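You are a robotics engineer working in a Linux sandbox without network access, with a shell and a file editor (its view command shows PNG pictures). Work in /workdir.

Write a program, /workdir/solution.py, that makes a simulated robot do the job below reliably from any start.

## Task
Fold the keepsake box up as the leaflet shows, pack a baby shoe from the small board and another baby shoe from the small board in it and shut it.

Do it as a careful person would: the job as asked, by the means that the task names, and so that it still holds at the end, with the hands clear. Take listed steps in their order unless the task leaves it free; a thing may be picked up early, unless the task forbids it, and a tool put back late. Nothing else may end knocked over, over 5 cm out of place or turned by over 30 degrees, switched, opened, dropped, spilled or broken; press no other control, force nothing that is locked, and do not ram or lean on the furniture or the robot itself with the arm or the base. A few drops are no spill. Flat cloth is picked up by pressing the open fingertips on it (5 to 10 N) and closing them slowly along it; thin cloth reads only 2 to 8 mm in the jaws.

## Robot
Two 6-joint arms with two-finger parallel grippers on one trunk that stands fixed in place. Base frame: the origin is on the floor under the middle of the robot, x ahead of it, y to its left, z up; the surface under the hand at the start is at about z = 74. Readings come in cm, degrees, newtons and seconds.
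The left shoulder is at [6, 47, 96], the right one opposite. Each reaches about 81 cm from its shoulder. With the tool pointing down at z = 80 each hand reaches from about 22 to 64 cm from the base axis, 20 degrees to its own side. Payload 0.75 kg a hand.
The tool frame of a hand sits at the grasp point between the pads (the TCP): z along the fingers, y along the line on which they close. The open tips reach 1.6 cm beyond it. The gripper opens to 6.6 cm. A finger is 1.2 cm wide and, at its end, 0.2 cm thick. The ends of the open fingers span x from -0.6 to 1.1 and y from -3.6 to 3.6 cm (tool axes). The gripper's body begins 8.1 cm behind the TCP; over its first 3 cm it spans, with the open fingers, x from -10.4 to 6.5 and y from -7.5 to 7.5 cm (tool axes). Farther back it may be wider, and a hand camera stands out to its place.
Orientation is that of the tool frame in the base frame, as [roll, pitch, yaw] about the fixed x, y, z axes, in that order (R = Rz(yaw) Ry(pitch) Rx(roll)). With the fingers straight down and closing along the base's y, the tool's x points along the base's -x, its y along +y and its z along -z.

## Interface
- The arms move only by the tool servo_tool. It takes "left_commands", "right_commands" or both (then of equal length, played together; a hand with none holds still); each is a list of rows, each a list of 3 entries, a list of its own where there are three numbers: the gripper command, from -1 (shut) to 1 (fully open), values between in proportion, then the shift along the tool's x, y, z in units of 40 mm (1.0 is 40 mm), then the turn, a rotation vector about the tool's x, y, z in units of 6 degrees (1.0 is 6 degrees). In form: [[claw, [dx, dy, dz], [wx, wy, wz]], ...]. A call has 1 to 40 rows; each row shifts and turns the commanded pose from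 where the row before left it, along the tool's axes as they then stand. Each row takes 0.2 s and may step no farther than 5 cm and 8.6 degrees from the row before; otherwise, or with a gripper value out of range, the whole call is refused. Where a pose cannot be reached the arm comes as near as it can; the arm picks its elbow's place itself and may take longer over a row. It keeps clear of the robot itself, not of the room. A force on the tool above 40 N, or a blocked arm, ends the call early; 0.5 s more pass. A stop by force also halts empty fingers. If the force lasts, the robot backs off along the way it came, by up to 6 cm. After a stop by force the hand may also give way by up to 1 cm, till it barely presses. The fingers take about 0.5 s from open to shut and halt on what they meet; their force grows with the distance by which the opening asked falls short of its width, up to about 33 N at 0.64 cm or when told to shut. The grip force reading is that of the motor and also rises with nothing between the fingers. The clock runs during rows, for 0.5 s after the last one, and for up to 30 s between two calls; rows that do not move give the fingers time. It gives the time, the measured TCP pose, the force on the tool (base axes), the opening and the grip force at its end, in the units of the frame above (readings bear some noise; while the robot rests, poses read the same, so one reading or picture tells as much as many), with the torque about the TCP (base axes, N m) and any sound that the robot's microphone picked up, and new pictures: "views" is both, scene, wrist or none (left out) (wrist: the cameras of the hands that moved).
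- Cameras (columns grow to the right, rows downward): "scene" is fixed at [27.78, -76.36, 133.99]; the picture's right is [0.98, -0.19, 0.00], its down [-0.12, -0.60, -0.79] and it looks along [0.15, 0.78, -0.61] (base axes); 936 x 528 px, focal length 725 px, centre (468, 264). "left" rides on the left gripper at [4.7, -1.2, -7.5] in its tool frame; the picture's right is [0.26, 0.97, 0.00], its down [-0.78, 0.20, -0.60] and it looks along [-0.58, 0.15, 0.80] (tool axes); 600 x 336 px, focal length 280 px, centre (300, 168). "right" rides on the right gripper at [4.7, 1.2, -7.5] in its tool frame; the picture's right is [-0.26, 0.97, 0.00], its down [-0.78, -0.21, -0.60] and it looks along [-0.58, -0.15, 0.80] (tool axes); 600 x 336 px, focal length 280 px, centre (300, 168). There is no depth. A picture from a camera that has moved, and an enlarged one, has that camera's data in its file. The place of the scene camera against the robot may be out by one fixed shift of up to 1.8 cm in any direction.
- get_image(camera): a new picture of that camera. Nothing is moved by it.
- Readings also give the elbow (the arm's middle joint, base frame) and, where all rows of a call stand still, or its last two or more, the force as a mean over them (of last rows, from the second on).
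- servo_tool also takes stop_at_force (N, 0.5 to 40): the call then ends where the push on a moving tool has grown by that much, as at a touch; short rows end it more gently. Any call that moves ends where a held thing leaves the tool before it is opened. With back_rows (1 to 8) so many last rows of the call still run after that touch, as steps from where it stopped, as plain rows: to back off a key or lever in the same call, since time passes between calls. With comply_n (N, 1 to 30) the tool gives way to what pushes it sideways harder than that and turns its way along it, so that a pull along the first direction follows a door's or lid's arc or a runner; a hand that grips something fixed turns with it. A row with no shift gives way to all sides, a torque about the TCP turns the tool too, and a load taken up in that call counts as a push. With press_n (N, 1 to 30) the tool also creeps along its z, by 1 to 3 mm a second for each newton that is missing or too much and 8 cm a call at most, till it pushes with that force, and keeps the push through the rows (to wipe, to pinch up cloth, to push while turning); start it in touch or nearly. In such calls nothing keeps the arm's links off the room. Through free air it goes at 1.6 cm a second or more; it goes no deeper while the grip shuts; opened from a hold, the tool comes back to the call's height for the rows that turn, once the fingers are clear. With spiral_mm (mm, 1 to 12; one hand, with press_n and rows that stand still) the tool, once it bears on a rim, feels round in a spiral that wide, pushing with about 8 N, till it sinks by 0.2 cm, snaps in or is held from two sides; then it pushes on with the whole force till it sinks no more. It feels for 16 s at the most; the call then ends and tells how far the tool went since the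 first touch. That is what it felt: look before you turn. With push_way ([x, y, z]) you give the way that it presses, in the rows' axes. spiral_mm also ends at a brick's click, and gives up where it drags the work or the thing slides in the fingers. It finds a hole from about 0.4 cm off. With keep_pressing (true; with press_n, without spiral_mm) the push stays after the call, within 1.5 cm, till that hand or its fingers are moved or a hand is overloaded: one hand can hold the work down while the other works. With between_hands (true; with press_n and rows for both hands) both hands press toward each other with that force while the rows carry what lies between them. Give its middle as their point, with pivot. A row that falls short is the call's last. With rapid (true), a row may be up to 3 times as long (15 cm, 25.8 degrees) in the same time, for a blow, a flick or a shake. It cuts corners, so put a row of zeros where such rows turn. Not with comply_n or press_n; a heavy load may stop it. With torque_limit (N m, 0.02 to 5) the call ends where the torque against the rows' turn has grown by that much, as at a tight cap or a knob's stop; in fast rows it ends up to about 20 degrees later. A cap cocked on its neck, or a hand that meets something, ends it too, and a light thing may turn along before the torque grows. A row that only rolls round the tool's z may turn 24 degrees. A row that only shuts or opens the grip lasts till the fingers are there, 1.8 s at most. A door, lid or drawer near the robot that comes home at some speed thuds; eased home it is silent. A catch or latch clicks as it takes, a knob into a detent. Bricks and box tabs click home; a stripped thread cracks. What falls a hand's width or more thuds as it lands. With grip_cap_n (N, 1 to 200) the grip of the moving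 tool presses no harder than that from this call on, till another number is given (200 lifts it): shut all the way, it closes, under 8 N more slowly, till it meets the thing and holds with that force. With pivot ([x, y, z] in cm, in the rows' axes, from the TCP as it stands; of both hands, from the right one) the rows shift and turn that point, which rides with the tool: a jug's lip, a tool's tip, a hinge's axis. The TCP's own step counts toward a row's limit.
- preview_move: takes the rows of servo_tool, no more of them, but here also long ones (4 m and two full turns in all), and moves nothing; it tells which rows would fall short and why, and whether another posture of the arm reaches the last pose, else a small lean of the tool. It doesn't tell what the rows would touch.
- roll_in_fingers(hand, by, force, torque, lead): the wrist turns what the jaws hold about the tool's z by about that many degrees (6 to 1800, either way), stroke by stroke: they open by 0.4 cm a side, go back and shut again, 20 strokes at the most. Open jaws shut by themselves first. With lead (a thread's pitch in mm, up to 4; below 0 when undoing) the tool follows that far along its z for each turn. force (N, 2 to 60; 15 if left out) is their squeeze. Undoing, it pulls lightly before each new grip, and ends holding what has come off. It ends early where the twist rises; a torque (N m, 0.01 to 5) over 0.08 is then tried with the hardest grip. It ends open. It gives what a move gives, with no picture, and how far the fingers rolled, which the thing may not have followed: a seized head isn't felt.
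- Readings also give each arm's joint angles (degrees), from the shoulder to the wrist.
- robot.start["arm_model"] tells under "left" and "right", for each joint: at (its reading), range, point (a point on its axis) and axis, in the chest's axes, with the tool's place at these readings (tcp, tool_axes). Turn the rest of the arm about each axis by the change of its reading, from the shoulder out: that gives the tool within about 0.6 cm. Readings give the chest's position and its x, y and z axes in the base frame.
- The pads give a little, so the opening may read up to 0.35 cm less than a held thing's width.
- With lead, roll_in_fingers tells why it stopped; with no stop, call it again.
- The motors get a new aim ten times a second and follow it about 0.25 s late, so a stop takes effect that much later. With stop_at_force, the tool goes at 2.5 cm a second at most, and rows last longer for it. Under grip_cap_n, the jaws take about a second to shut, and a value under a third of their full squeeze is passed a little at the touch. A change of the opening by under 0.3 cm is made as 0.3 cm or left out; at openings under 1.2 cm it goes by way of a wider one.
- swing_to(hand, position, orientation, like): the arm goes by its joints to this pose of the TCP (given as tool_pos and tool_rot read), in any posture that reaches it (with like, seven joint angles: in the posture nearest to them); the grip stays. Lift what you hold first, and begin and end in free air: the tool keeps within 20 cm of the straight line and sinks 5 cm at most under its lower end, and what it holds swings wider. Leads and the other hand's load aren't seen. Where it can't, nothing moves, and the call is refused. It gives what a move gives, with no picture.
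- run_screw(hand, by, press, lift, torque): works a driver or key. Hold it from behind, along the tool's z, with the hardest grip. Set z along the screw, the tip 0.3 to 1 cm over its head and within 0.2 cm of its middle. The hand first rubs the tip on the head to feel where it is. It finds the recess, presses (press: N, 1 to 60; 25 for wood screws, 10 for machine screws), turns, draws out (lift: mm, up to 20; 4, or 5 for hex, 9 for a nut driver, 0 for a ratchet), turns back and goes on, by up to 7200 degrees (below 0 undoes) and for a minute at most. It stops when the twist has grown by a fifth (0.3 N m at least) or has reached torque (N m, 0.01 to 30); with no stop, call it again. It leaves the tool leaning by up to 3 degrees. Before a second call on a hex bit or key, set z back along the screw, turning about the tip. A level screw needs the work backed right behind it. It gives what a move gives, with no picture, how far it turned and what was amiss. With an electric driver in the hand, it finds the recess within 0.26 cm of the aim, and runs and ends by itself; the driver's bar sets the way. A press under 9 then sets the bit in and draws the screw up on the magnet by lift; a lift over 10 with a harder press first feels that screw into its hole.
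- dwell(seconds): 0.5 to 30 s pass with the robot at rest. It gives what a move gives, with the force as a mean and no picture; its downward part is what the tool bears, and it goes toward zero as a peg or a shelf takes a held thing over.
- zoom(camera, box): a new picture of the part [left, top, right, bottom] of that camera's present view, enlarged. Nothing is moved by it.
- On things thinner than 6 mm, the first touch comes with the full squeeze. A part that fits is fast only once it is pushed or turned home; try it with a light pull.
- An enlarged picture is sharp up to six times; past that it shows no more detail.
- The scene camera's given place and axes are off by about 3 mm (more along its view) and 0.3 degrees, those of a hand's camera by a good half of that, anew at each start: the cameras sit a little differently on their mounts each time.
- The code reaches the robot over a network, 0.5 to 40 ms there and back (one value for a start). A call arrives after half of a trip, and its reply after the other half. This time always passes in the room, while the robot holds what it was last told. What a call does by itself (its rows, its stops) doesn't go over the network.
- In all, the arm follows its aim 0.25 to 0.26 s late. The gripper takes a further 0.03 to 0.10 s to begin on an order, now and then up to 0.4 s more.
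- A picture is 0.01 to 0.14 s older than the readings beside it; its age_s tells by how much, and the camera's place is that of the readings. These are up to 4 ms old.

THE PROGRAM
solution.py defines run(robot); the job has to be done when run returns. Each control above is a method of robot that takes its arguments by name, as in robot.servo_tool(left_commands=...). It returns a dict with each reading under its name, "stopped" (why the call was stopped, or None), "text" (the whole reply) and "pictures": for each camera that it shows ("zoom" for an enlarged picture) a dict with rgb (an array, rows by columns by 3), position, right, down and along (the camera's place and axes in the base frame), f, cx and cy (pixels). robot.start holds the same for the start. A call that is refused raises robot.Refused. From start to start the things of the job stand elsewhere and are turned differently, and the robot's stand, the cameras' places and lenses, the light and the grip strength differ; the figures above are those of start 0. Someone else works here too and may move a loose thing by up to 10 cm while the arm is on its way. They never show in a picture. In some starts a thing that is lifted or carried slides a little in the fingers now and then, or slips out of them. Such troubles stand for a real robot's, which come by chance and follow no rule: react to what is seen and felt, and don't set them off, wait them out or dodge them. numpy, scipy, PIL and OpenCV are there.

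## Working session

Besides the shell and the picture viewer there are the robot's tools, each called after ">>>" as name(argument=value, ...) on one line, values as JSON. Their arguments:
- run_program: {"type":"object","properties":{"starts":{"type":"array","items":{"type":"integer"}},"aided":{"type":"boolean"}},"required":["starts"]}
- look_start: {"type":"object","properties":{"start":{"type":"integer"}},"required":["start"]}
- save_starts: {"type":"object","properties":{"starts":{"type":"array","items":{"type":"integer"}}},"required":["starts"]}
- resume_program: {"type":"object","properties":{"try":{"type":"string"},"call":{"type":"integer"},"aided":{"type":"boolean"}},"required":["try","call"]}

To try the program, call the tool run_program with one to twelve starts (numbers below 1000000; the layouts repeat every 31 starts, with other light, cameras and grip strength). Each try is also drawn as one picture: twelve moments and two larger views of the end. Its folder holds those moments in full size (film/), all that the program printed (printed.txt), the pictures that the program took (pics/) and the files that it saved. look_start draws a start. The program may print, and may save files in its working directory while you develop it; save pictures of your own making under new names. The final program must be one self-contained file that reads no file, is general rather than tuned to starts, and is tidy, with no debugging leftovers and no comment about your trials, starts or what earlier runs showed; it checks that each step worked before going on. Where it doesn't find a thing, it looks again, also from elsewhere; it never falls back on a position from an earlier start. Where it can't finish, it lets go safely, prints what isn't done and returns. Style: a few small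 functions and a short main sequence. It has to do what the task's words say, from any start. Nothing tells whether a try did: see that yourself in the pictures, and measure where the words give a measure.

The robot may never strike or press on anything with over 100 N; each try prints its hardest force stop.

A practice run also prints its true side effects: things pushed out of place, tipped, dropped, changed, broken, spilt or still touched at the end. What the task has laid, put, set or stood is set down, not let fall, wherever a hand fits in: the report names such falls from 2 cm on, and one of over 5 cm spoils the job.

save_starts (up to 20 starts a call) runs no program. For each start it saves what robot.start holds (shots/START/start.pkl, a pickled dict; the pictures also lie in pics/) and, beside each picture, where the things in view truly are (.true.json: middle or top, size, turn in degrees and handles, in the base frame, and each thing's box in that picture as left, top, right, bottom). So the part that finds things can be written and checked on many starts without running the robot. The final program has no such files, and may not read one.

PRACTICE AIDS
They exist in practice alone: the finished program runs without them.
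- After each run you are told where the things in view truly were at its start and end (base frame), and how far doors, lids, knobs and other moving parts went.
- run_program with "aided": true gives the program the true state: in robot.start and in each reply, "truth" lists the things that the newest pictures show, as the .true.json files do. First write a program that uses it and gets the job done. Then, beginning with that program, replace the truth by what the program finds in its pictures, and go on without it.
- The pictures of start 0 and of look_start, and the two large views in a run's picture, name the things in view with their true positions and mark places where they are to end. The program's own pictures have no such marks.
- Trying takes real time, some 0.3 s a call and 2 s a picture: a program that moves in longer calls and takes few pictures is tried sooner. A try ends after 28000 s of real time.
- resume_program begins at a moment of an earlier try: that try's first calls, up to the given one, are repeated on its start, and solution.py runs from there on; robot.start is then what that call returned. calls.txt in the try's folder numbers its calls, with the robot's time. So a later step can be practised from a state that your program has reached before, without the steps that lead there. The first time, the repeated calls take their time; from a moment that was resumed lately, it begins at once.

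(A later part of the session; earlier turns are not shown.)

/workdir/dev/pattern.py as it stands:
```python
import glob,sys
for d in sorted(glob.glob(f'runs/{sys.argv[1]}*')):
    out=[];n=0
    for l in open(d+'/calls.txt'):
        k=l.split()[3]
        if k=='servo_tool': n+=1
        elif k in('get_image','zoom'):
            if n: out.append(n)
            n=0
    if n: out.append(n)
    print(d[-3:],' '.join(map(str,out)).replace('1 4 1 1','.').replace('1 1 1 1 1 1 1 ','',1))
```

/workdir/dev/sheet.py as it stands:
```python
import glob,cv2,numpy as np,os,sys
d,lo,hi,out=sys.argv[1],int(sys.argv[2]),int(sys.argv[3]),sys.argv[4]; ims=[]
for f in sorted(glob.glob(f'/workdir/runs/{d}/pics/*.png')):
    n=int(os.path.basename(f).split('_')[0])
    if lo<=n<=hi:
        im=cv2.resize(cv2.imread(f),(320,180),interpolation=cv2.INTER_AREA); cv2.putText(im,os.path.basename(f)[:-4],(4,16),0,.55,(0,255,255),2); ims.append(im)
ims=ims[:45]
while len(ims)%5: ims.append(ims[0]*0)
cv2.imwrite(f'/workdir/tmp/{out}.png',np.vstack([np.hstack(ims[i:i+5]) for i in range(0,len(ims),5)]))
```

View /workdir/tmp/a.png

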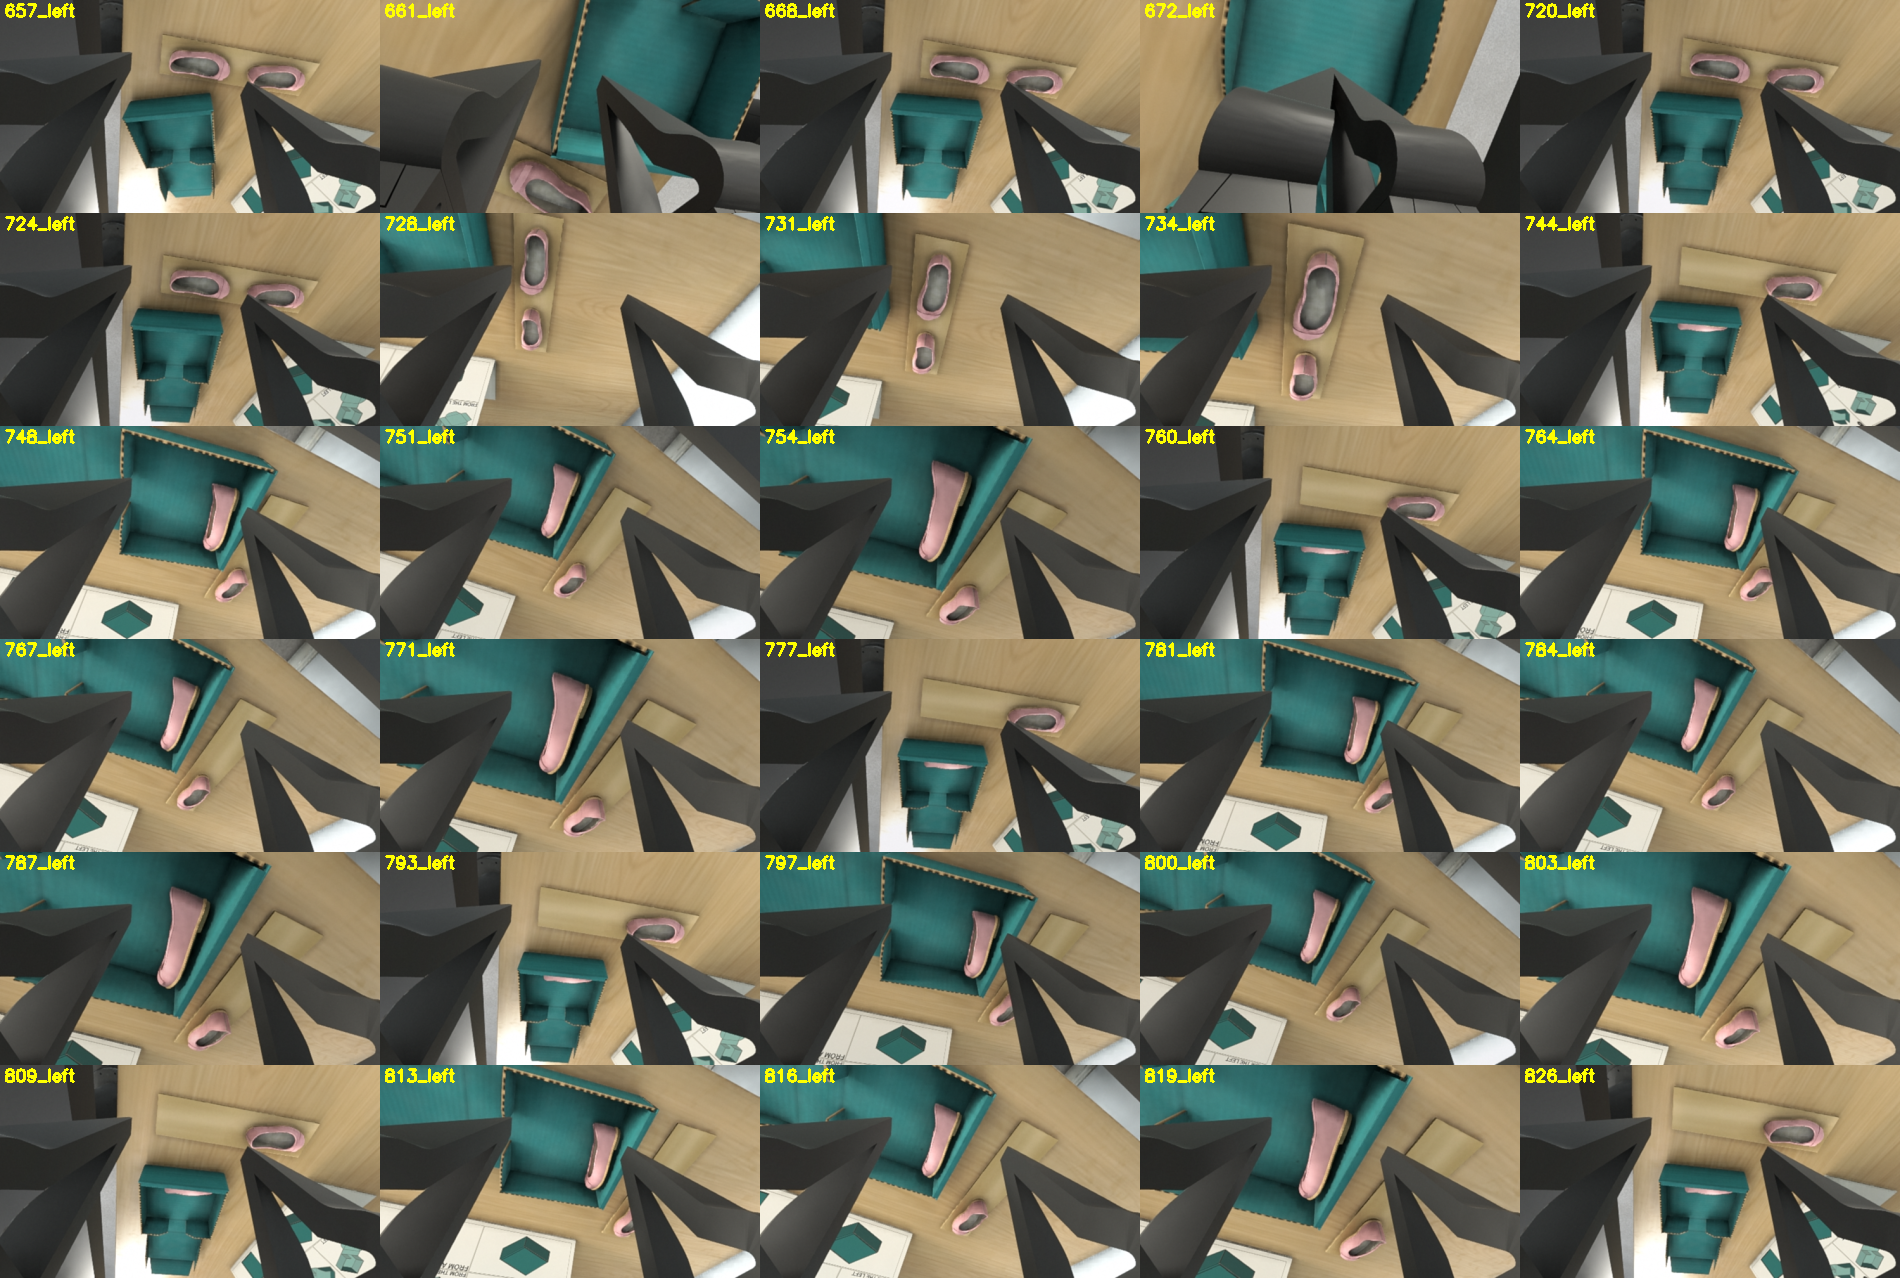

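```bash
cd /workdir; python3 dev/pattern.py 103 | grep '^146'; python3 dev/sheet.py 103_start146 740 900 a; tail -62 runs/103_start146/calls.txt | awk '{printf "%s %s %s; ", $1,$2,substr($4,1,5)}'; cat dev/smoke.py | head -60; cat dev/t.sh
```

```text
146 14 1 1 47 . 47 . 7 1 1 7 . 7 . 7 . 47 1 1 23 1 4 . 47 1 5 1 1 47 . 40 1 1 1 1 6 6 1 1 1 6 6 1 1 1 4 . 6 12 14 5 4 5 5 5
713 1271.9 servo; 714 1273.0 dwell; 715 1273.0 get_i; 716 1275.8 servo; 717 1277.2 servo; 718 1278.5 servo; 719 1283.9 servo; 720 1292.5 servo; 721 1293.5 dwell; 722 1293.6 get_i; 723 1293.6 get_i; 724 1299.4 dwell; 725 1300.4 dwell; 726 1300.4 get_i; 727 1300.5 get_i; 728 1309.5 servo; 729 1311.1 servo; 730 1312.5 servo; 731 1320.7 servo; 732 1321.7 dwell; 733 1321.7 get_i; 734 1321.8 get_i; 735 1327.5 dwell; 736 1328.6 dwell; 737 1328.6 get_i; 738 1328.7 get_i; 739 1337.7 servo; 740 1339.0 servo; 741 1340.4 servo; 742 1343.0 servo; 743 1351.5 servo; 744 1352.6 dwell; 745 1352.6 get_i; 746 1352.7 get_i; 747 1358.4 dwell; 748 1359.5 dwell; 749 1359.5 get_i; 750 1359.6 get_i; 751 1368.8 servo; 752 1370.3 servo; 753 1371.7 servo; 754 1374.3 servo; 755 1382.9 servo; 756 1383.9 dwell; 757 1384.0 get_i; 758 1384.0 get_i; 759 1389.7 dwell; 760 1390.8 dwell; 761 1390.8 get_i; 762 1390.8 get_i; 763 1400.1 servo; 764 1401.4 servo; 765 1402.8 servo; 766 1405.4 servo; 767 1413.6 servo; 768 1414.6 dwell; 769 1414.7 get_i; 770 1414.7 get_i; 771 1420.4 dwell; 772 1421.5 dwell; 773 1421.5 get_i; 774 1421.6 get_i; # whole program offline: kinematic robot, pictures drawn from the program's own belief
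import sys,os,json,glob; sys.path.insert(0,'/workdir/dev')
from fake import *
import cv2
S.FAKE=2
class Smoke(Fake):
    def __init__(s,n):
        Fake.__init__(s,n); P=pickle.load(open(f'/workdir/shots/{n}/start.pkl','rb')); s.cam={}
        for a in s.ch:
            c=P['pictures'][a]; s.cam[a]=np.linalg.inv(s.T[a])@S.pose(c['position'],np.column_stack([c['right'],c['down'],c['along']]))
        T=json.load(open(glob.glob(f'/workdir/shots/{n}/pics/*scene.true.json')[0])); T=T if isinstance(T,list) else T.get('things',T)
        s.shoes=[S.pose(t['centre'],S.rot((t['yaw']+90)*S.UP)) for t in T if t['name']=='baby shoe']; s.held=None
    def servo_tool(s,**k):
        r=Fake.servo_tool(s,**k); T=s.T['left']
        if s.held: s.shoes[s.held[0]]=T@s.held[1]
        if s.w['left']>3.7: s.held=None
        elif not s.held and s.w['left']<.5:
            for i,P in enumerate(s.shoes):
                if np.linalg.norm(P[:3,3]-S.apply(T,S.TIP))<2: s.held=(i,np.linalg.inv(T)@P)
        return s.reply()
    def reply(s):
        r=Fake.reply(s)
        if getattr(s,'held',None): r['left_grip_width']=3.65
        return r
    def get_image(s,camera):
        r=s.reply(); C=s.ch[camera].forward(np.delete(r[camera+'_joint angles'],2))@s.cam[camera]; im=np.zeros((336,600,3),np.uint8)+np.uint8([190,160,110])
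        def poly(P,c):
            L=(P-C[:3,3])@C[:3,:3]; cv2.fillPoly(im,[np.round(8*(280*L[:,:2]/np.maximum(L[:,2:],1)+[299.5,167.5])).astype(np.int32)],c,16,3)
        for n,F in S.RIG[1].frames().items():
            for d in (0,.3): poly(S.apply(F,S.OUTLINES[n]+d*S.UP),(30,120,120))
        for P in s.shoes: poly(S.apply(P,[(5*np.cos(a),2.2*np.sin(a),0) for a in np.arange(0,6.28,.2)]),(220,160,175))
        return dict(r,pictures={camera:dict(rgb=im,position=C[:3,3],right=C[:3,0],down=C[:3,1],along=C[:3,2],f=280,cx=300,cy=168)})
if __name__=='__main__':
    os.makedirs('/workdir/tmp/smoke',exist_ok=True); os.chdir('/workdir/tmp/smoke')
    f=Smoke(int(sys.argv[1]) if len(sys.argv)>1 else 0)
    with contextlib.redirect_stdout(io.StringIO()) as o, contextlib.redirect_stderr(io.StringIO()) as e: S.run(f)
    open('out.txt','w').write(o.getvalue()); open('warn.txt','w').write(e.getvalue())
    print('calls',f.n,'time',f.t); print(*[l[:150] for l in o.getvalue().split('\n') if any(w in l for w in('TROUBLE','STAGE','Not done'))],sep='\n')
#!/bin/bash
# t.sh run-prefix regex width
cd /workdir; for d in runs/$1*; do echo "== $d"; grep -E "${2:-TROUBLE|LOST|STOP|SOUND|STAGE|SHORT|Not done|>|peak}" $d/log.txt | sed -E 's/ moved \[[^]]*\]//; s/look (stand_back|approach|action|steady|latch)/L/; s/stopped in row//' | cut -c1-${3:-170}; tail -3 $d/printed.txt | cut -c1-200; done
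```

View /workdir/tmp/a.png

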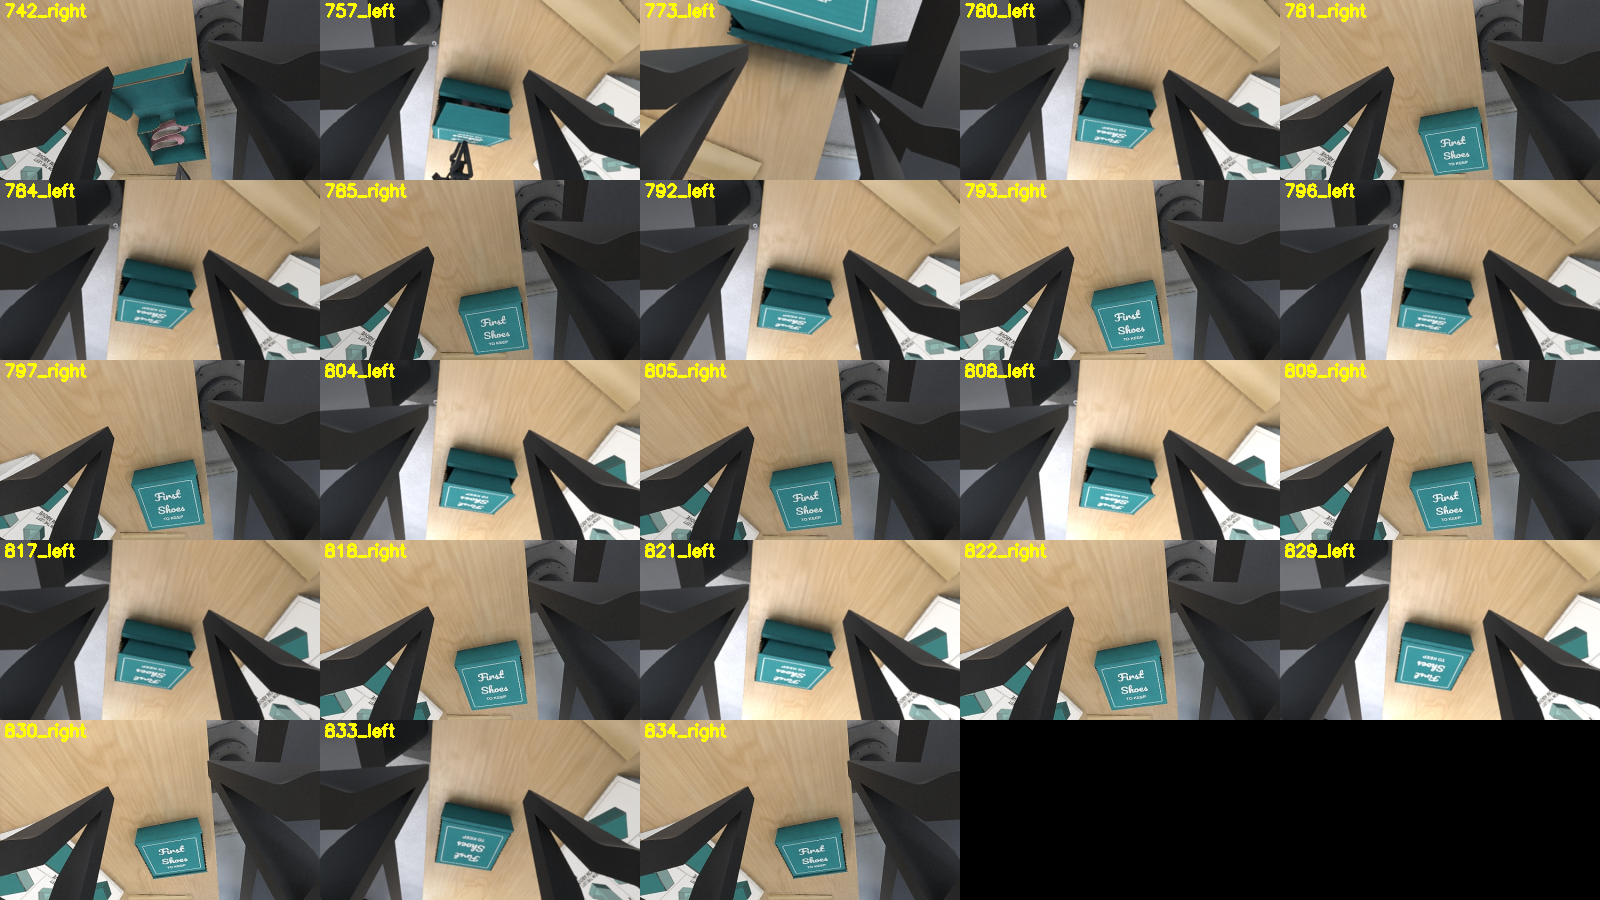

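```bash
cd /workdir; python3 - <<'E'
import cv2,numpy as np
d='runs/103_start146/pics/'
ims=[]
for n,b in [('757_left',(190,130,390,290)),('773_left',(140,0,440,150)),('780_left',(190,130,390,290)),('792_left',(190,140,390,300)),('793_right',(260,170,440,330)),('821_left',(190,140,390,300)),('822_right',(260,170,440,330)),('833_left',(190,140,390,300))]:
    im=cv2.imread(d+n+'.png')[b[1]:b[3],b[0]:b[2]]
    im=cv2.resize(im,(480,400),interpolation=cv2.INTER_CUBIC); im=np.clip(255*(im/255.)**.6,0,255).astype(np.uint8); cv2.putText(im,n,(4,16),0,.55,(0,0,255),2); ims.append(im)
cv2.imwrite('tmp/a.png',np.vstack([np.hstack(ims[:4]),np.hstack(ims[4:])]))
E
for f in runs/098_start145/log.txt runs/090_start509/log.txt; do grep -A22 -m1 "lowered" $f | cut -c1-200; done
```

```text
#715 lowered [ 0.2 -6.   6.1] F[1.2 0.  2.8] w6.32 back=90 lid=62 fbe=90 nbe=90 fwg=96 nwg=92 fw=90 nw=90 flap=53 [35.6, -4.0, -1.0]
#717 look push_lid_over [150] [35.6 -4.5  0.5] moved [ 0.3 -0.4  1. ] err [-0.  -0.5  1.5] lid:60>63(62)
#718 front [-0.4  9.4 13.1] F[0.  1.2 1.6] w0.0 flap=53 back=90 lid=62 fbe=90 nbe=90 fwg=96 nwg=92 fw=90 nw=90 [35.6, -4.0, -1.0]
#719 tuck59,58 lead[-0.2  0.1  0. ] [ 0.2  8.1 11. ] F[-1.2  1.   1. ] w0.0 flap=61 back=90 lid=63 fbe=90 nbe=90 fwg=96 nwg=92 [35.7, -4.0, -1.0]
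#720 tuck59,72 lead[-0.4  0.1 -0.1] [ 0.3  7.9 10.7] F[-1.4  3.8  1.8] w0.0 flap=62 back=90 lid=65 fbe=90 nbe=90 fwg=96 nwg=92 [35.6, -4.0, -1.0]
#721 tuck59,85 lead[-0.7 -0.  -0.2] [ 0.4  7.6 10.2] F[-1.5  4.1  2.2] w0.0 flap=76 back=88 lid=67 fbe=90 nbe=90 fwg=96 nwg=92 [35.6, -4.0, -1.0]
#722 tuck60,92 lead[-0.9 -0.1 -0.2] [0.3 7.2 9.9] F[-0.7  5.   1.7] w0.0 flap=84 back=87 lid=68 fbe=90 nbe=90 fwg=96 nwg=92 [35.6, -4.0, -1.0]
#723 tuck61,100 lead[-1.1 -0.2 -0.2] [0.3 7.1 9.8] F[-0.5  4.5  1.8] w0.0 flap=90 back=87 lid=69 fbe=90 nbe=90 fwg=96 nwg=92 [35.6, -4.0, -1.0]
#724 tuck62,107 lead[-1.2 -0.3 -0.1] [0.3 6.7 9.6] F[0.8 6.6 0.7] w0.0 flap=99 back=86 lid=69 fbe=90 nbe=90 fwg=96 nwg=92 [35.6, -4.0, -1.0]
#725 tuck66,107 lead[-1.  -0.1 -0.2] [-0.4  6.4  9.1] F[0.4 4.3 2.1] w0.0 flap=110 back=85 lid=71 fbe=89 nbe=90 fwg=96 nwg=92 [35.6, -4.0, 0.0]
#726 tuck69,107 lead[-0.5  0.3 -0.2] [-0.7  6.4  8.1] F[-0.1  2.5  2.3] w0.0 flap=113 back=86 fbe=89 lid=72 nbe=89 fwg=96 nwg=92 [35.6, -4.0, 0.0]
#727 tuck73,107 lead[-0.2  0.4 -0.2] [-0.3  6.9  7.1] F[0.  1.8 0.8] w0.0 flap=106 back=86 fbe=89 lid=76 nbe=89 fwg=96 nwg=92 [35.6, -4.0, 0.0]
#728 tuck76,104 lead[-0.2  0.4 -0.3] [-0.1  7.2  6.8] F[0.7 1.1 1.9] w0.0 flap=100 back=86 fbe=89 lid=79 nbe=89 fwg=96 nwg=91 [35.6, -4.1, 0.0]
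#729 tuck79,102 lead[-0.2  0.5 -0.3] [0.1 7.4 6.6] F[0.3 1.4 1.4] w0.0 flap=96 back=87 fbe=89 lid=80 nbe=89 fwg=96 nwg=91 [35.6, -4.1, 0.0]
#731 left off [-0.1 -5.8  4.8] F[-1.9  0.6  2.9] w6.32 back=87 fbe=89 lid=80 nbe=89 fwg=96 nwg=91 fw=90 flap=93 nw=90 [35.7, -4.0, 0.0]
#733 flap out 0.0 1.0
#734 press [0.1 5.4 5.8] F[ 0.6 -0.6  2.3] w0.0 back=88 flap=87 fbe=90 nbe=90 lid=93 fwg=95 fw=90 [35.7, -4.0, 0.0]
#735 press [-0.1  5.6  5.6] F[ 1.  -0.8 -1.7] w0.0 back=88 flap=86 fbe=90 nbe=90 lid=94 fwg=95 fw=90 [35.6, -4.0, 0.0]
#736 press [-0.2  5.7  5.7] F[ 1.3 -1.2 -2.2] w0.0 back=88 flap=86 fbe=90 nbe=90 lid=94 fwg=95 fw=90 [35.6, -4.0, 0.0]
#737 press [-0.2  5.6  5.9] F[ 1.3 -0.3 -1.8] w0.0 flap=86 lid=94 fwg=95 nwg=91 nw=90 fw=90 back=88 [35.6, -4.0, 0.0]
#741 look stand_back [189, 246] [35.3 -4.2  0.4] moved [-0.3  0.3 -0. ] err [-0.3 -0.2  0.4]
#745 look is_shut [178, 193] [35.4 -4.1  0.2] moved [ 0.   0.  -0.2] err [-0.2 -0.1  0.2] back:89>88(88) lid:89>122(94) !flap:74(86)
#745 shut  flap=86 lid=94 nw=90 nwg=91 back=88 nbe=90 fwg=95 fw=90 [35.6, -4.0, 0.0]
#952 lowered [ 0.1 -5.7  6.1] F[-0.2  0.3  3.2] w6.33 back=90 lid=60 fbe=90 nbe=90 fwg=97 nwg=93 fw=90 nw=90 flap=51 [35.0, -4.7, -1.0]
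#954 look push_lid_over [131] [35.2 -4.7 -0.8] moved [-0.1 -0.1  0.4] err [ 0.2 -0.   0.2] lid:60>61(60)
#955 front [ 0.2  8.8 14.4] F[ 1.3 -0.4  1.4] w0.0 flap=51 back=90 lid=60 fbe=90 nbe=90 fwg=97 nwg=93 fw=90 nw=90 [35.0, -4.7, -1.0]
#956 tuck59,58 lead[ 0.  -0.2  0.1] [-0.   8.2 11.6] F[-0.6  0.7  2. ] w0.0 flap=59 back=90 lid=61 fbe=90 nbe=90 fwg=97 nwg=93 [35.0, -4.8, -1.0]
#957 tuck59,72 lead[ 0.  -0.2  0.3] [-0.   7.8 10.9] F[-3.1  5.2  0.3] w0.0 flap=74 back=90 lid=62 fbe=90 nbe=90 fwg=97 nwg=93 [35.0, -4.8, -1.0]
#958 tuck59,85 lead[-0.  -0.3  0.4] [ 0.1  7.4 10.7] F[-2.3  6.4  1.5] w0.0 flap=84 back=89 lid=63 fbe=90 nbe=90 fwg=97 nwg=93 [35.1, -4.8, -1.0]
#959 tuck60,92 lead[-0.1 -0.4  0.5] [ 0.1  7.  10.5] F[-2.2  6.9 -0.2] w0.0 flap=92 back=89 lid=63 fbe=90 nbe=90 fwg=97 nwg=93 [35.1, -4.8, -1.0]
#960 tuck61,100 lead[-0.2 -0.3  0.5] [ 0.2  6.5 10.3] F[-2.   6.4  0.7] w0.0 flap=105 back=88 lid=63 fbe=90 nbe=90 fwg=97 nwg=93 [35.2, -4.8, -2.0]
#961 tuck62,107 lead[-0.3 -0.2  0.3] [ 0.1  6.2 10.2] F[-1.   5.6  2. ] w0.0 flap=112 back=88 lid=64 fbe=90 nbe=90 fwg=97 nwg=93 [35.2, -4.8, -1.0]
#962 tuck66,107 lead[-0.1  0.   0.2] [-0.3  6.4  9.1] F[1.3 2.1 1.6] w0.0 flap=112 back=86 fbe=90 lid=70 nbe=90 fwg=97 nwg=93 [35.2, -4.8, -1.0]
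#963 tuck69,107 lead[0.2 0.2 0.2] [-0.4  6.7  8.1] F[1.8 2.6 2. ] w0.0 flap=107 back=86 fbe=89 lid=74 nbe=89 fwg=97 nwg=92 [35.2, -4.9, -1.0]
#964 tuck73,107 lead[0.2 0.2 0.1] [-0.   7.   7.2] F[0.4 1.6 1. ] w0.0 flap=100 back=86 fbe=89 lid=79 nbe=89 fwg=97 nwg=92 [35.2, -5.1, -1.0]
#965 tuck76,104 lead[0.1 0.3 0.1] [0.1 7.2 6.8] F[0.7 1.5 1.5] w0.0 flap=94 back=87 fbe=89 nbe=89 lid=81 fwg=97 nwg=92 [35.3, -5.2, -1.0]
#966 tuck79,102 lead[0.2 0.4 0. ] [-0.1  7.3  6.6] F[-0.2  1.   1.4] w0.0 flap=93 back=87 fbe=89 nbe=89 lid=82 fwg=97 nwg=92 [35.3, -5.1, -1.0]
#968 left off [ 0.5 -5.9  4.6] F[-1.2 -1.1  4.6] w6.38 back=87 fbe=89 nbe=89 lid=82 fwg=97 nwg=92 fw=90 flap=93 nw=90 [35.3, -5.1, -2.0]
#970 flap out 0.0 1.0
#971 press [0.1 5.6 5.8] F[1.4 0.3 1.7] w0.0 back=88 flap=86 fbe=90 nbe=90 lid=93 fwg=96 nwg=92 [35.4, -5.1, -1.0]
#972 press [-0.1  5.6  5.8] F[ 2.5 -2.  -1.4] w0.0 back=88 flap=86 fbe=90 nbe=90 lid=94 fwg=96 nwg=92 [35.3, -5.1, -1.0]
#973 press [-0.1  5.6  6. ] F[ 2.6 -0.4 -1.1] w0.0 back=88 flap=86 fbe=90 nbe=90 lid=94 fwg=96 nwg=92 [35.3, -5.1, -1.0]
#974 press [-0.1  5.6  6.1] F[ 0.9 -2.2 -1.3] w0.0 flap=86 lid=94 nwg=92 nw=90 fwg=96 fw=90 back=88 [35.3, -5.1, -1.0]
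#978 look stand_back [226, 264] [35.5 -4.7 -0.8] moved [0.3 0.1 0. ] err [0.2 0.4 0.2]
#982 look is_shut [230, 259] [35.5 -4.6 -0.9] moved [ 0.   0.1 -0.1] err [0.2 0.5 0.1] back:89>91(88) lid:89>87(94) !flap:63(86)
#982 shut  flap=86 lid=94 nw=90 nwg=92 back=88 nbe=90 [35.3, -5.1, -1.0]
```

View /workdir/tmp/a.png

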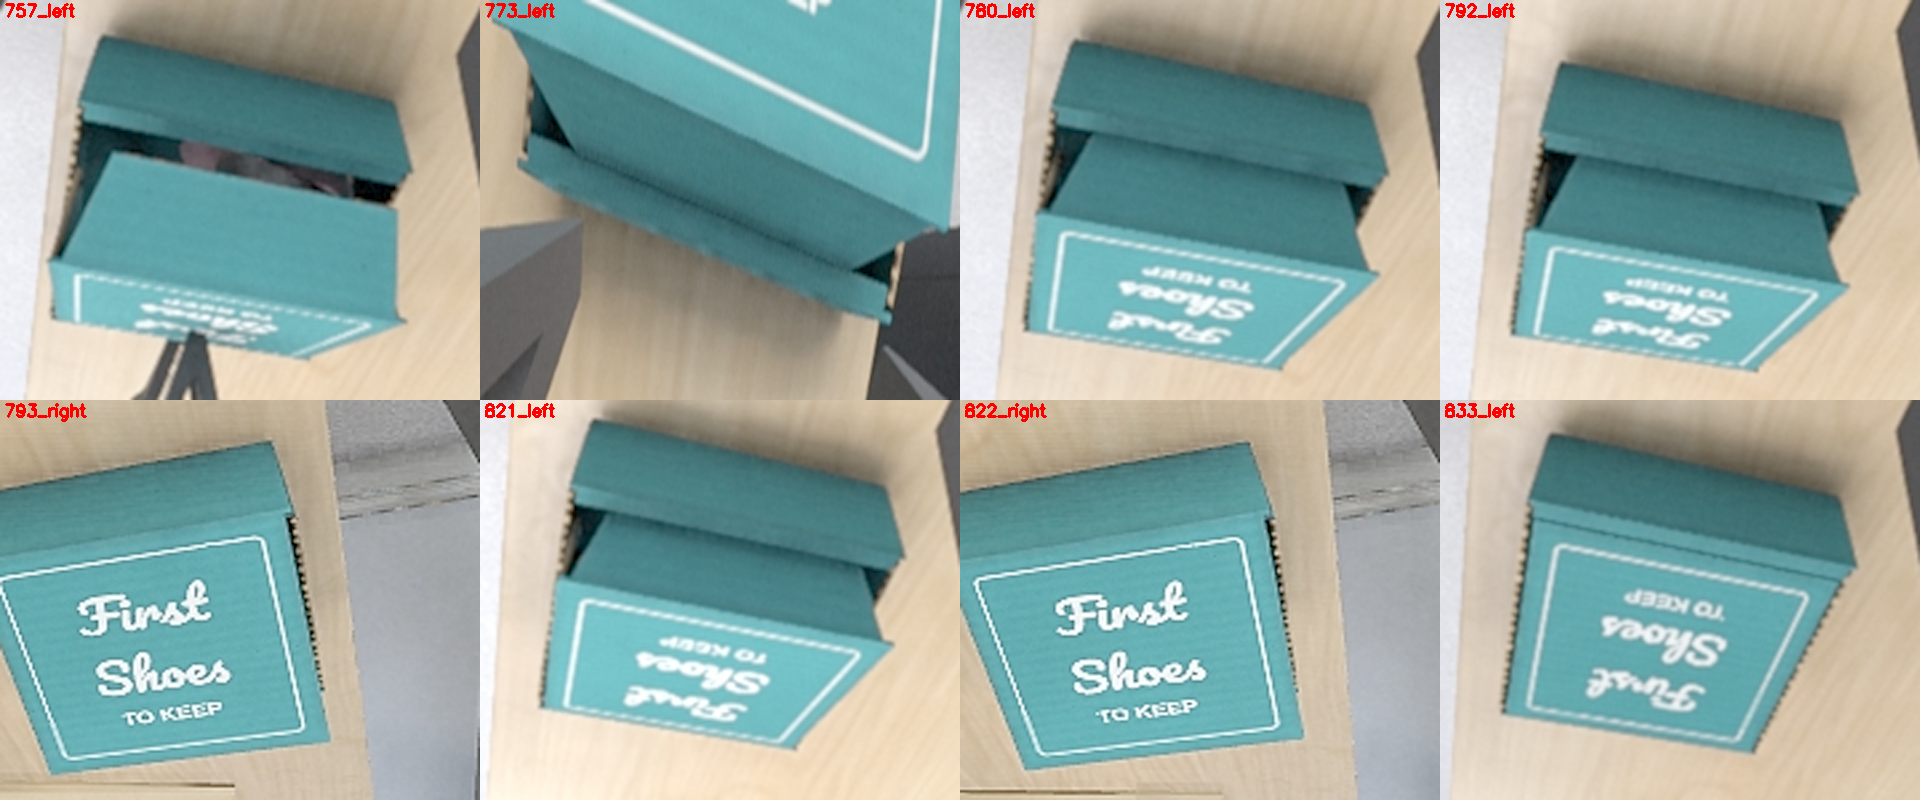

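```bash
cd /workdir; cat dev/shoecheck.py; python3 dev/shoecheck.py 103; grep -h -B1 -A0 "^open\| open \[" runs/09[018]*/log.txt | grep -v "^--" | grep "^\[" | cut -c1-200 | tail -30
```

```text
# last picture from above the open box of each try -> tmp/a.png
import sys,glob,json,cv2,numpy as np
ims=[]
for d in sorted(glob.glob(f'/workdir/runs/{sys.argv[1]}*')):
    best=None
    for f in sorted(glob.glob(d+'/pics/*_left.json')):
        j=json.load(open(f)); p=np.array(j['position']); a=np.array(j['along'])
        if a[0]>.4 and abs(a[1])<.35 and p[0]<27 and -3<p[1]<12 and 95<p[2]<102: best=f
    im=cv2.resize(cv2.imread(best[:-4]+'png'),(400,224)) if best else np.zeros((224,400,3),np.uint8)
    cv2.putText(im,d.split('/')[-1]+' '+(best or '').split('/')[-1][:3],(4,14),0,.5,(0,255,255)); ims.append(im)
while len(ims)%4: ims.append(ims[0]*0)
cv2.imwrite('/workdir/tmp/a.png',np.vstack([np.hstack(ims[i:i+4]) for i in range(0,len(ims),4)]))
```

View /workdir/tmp/a.png

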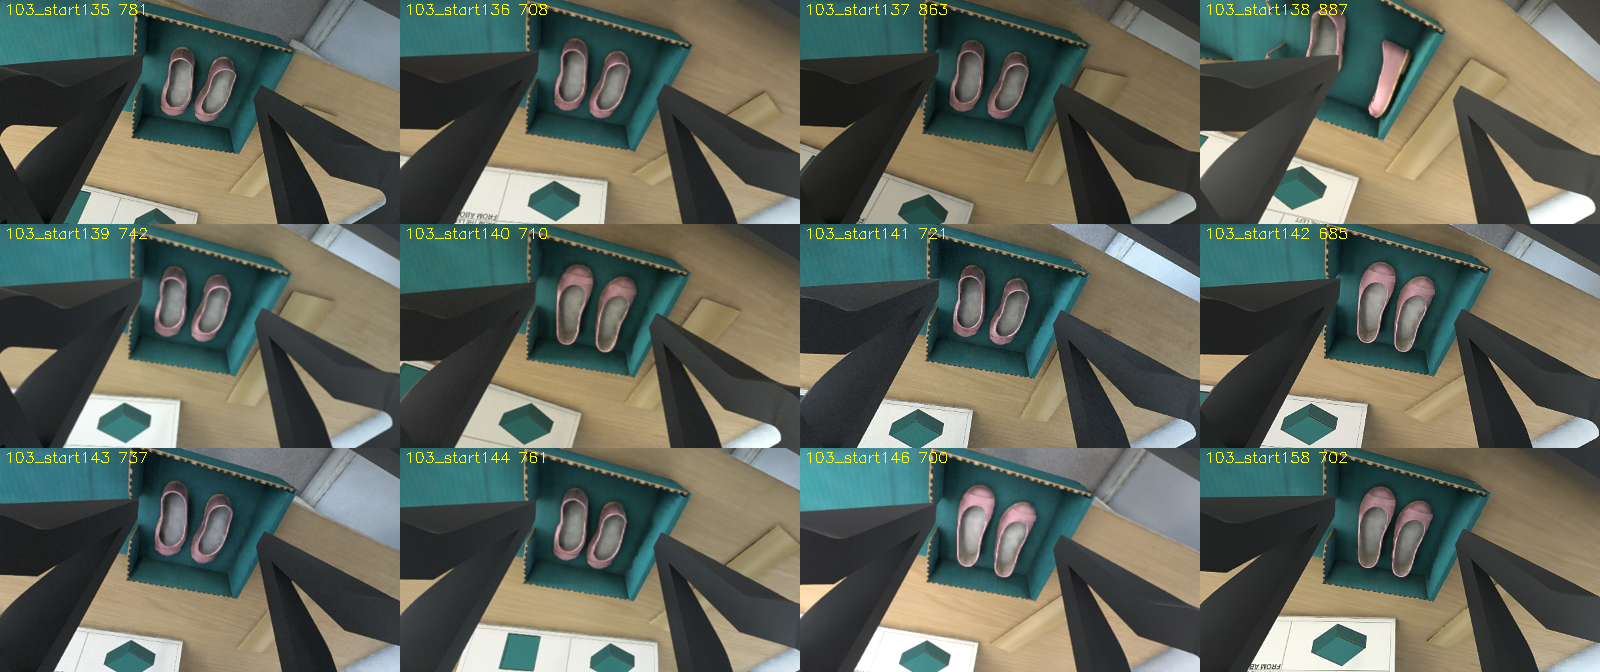

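```bash
cd /workdir; python3 - <<'E'
import glob,os,cv2,numpy as np
fs=sorted(glob.glob('runs/103_start146/pics/*.png'),key=lambda f:int(os.path.basename(f).split('_')[0]))
fs=[f for f in fs if 696<=int(os.path.basename(f).split('_')[0])<=735]
ims=[]
for f in fs:
    im=cv2.resize(cv2.imread(f),(480,269),interpolation=cv2.INTER_AREA); cv2.putText(im,os.path.basename(f)[:-4],(4,16),0,.55,(0,255,255),2); ims.append(im)
while len(ims)%4: ims.append(ims[0]*0)
cv2.imwrite('tmp/a.png',np.vstack([np.hstack(ims[i:i+4]) for i in range(0,len(ims),4)]))
E
```

```text
(no output)
```

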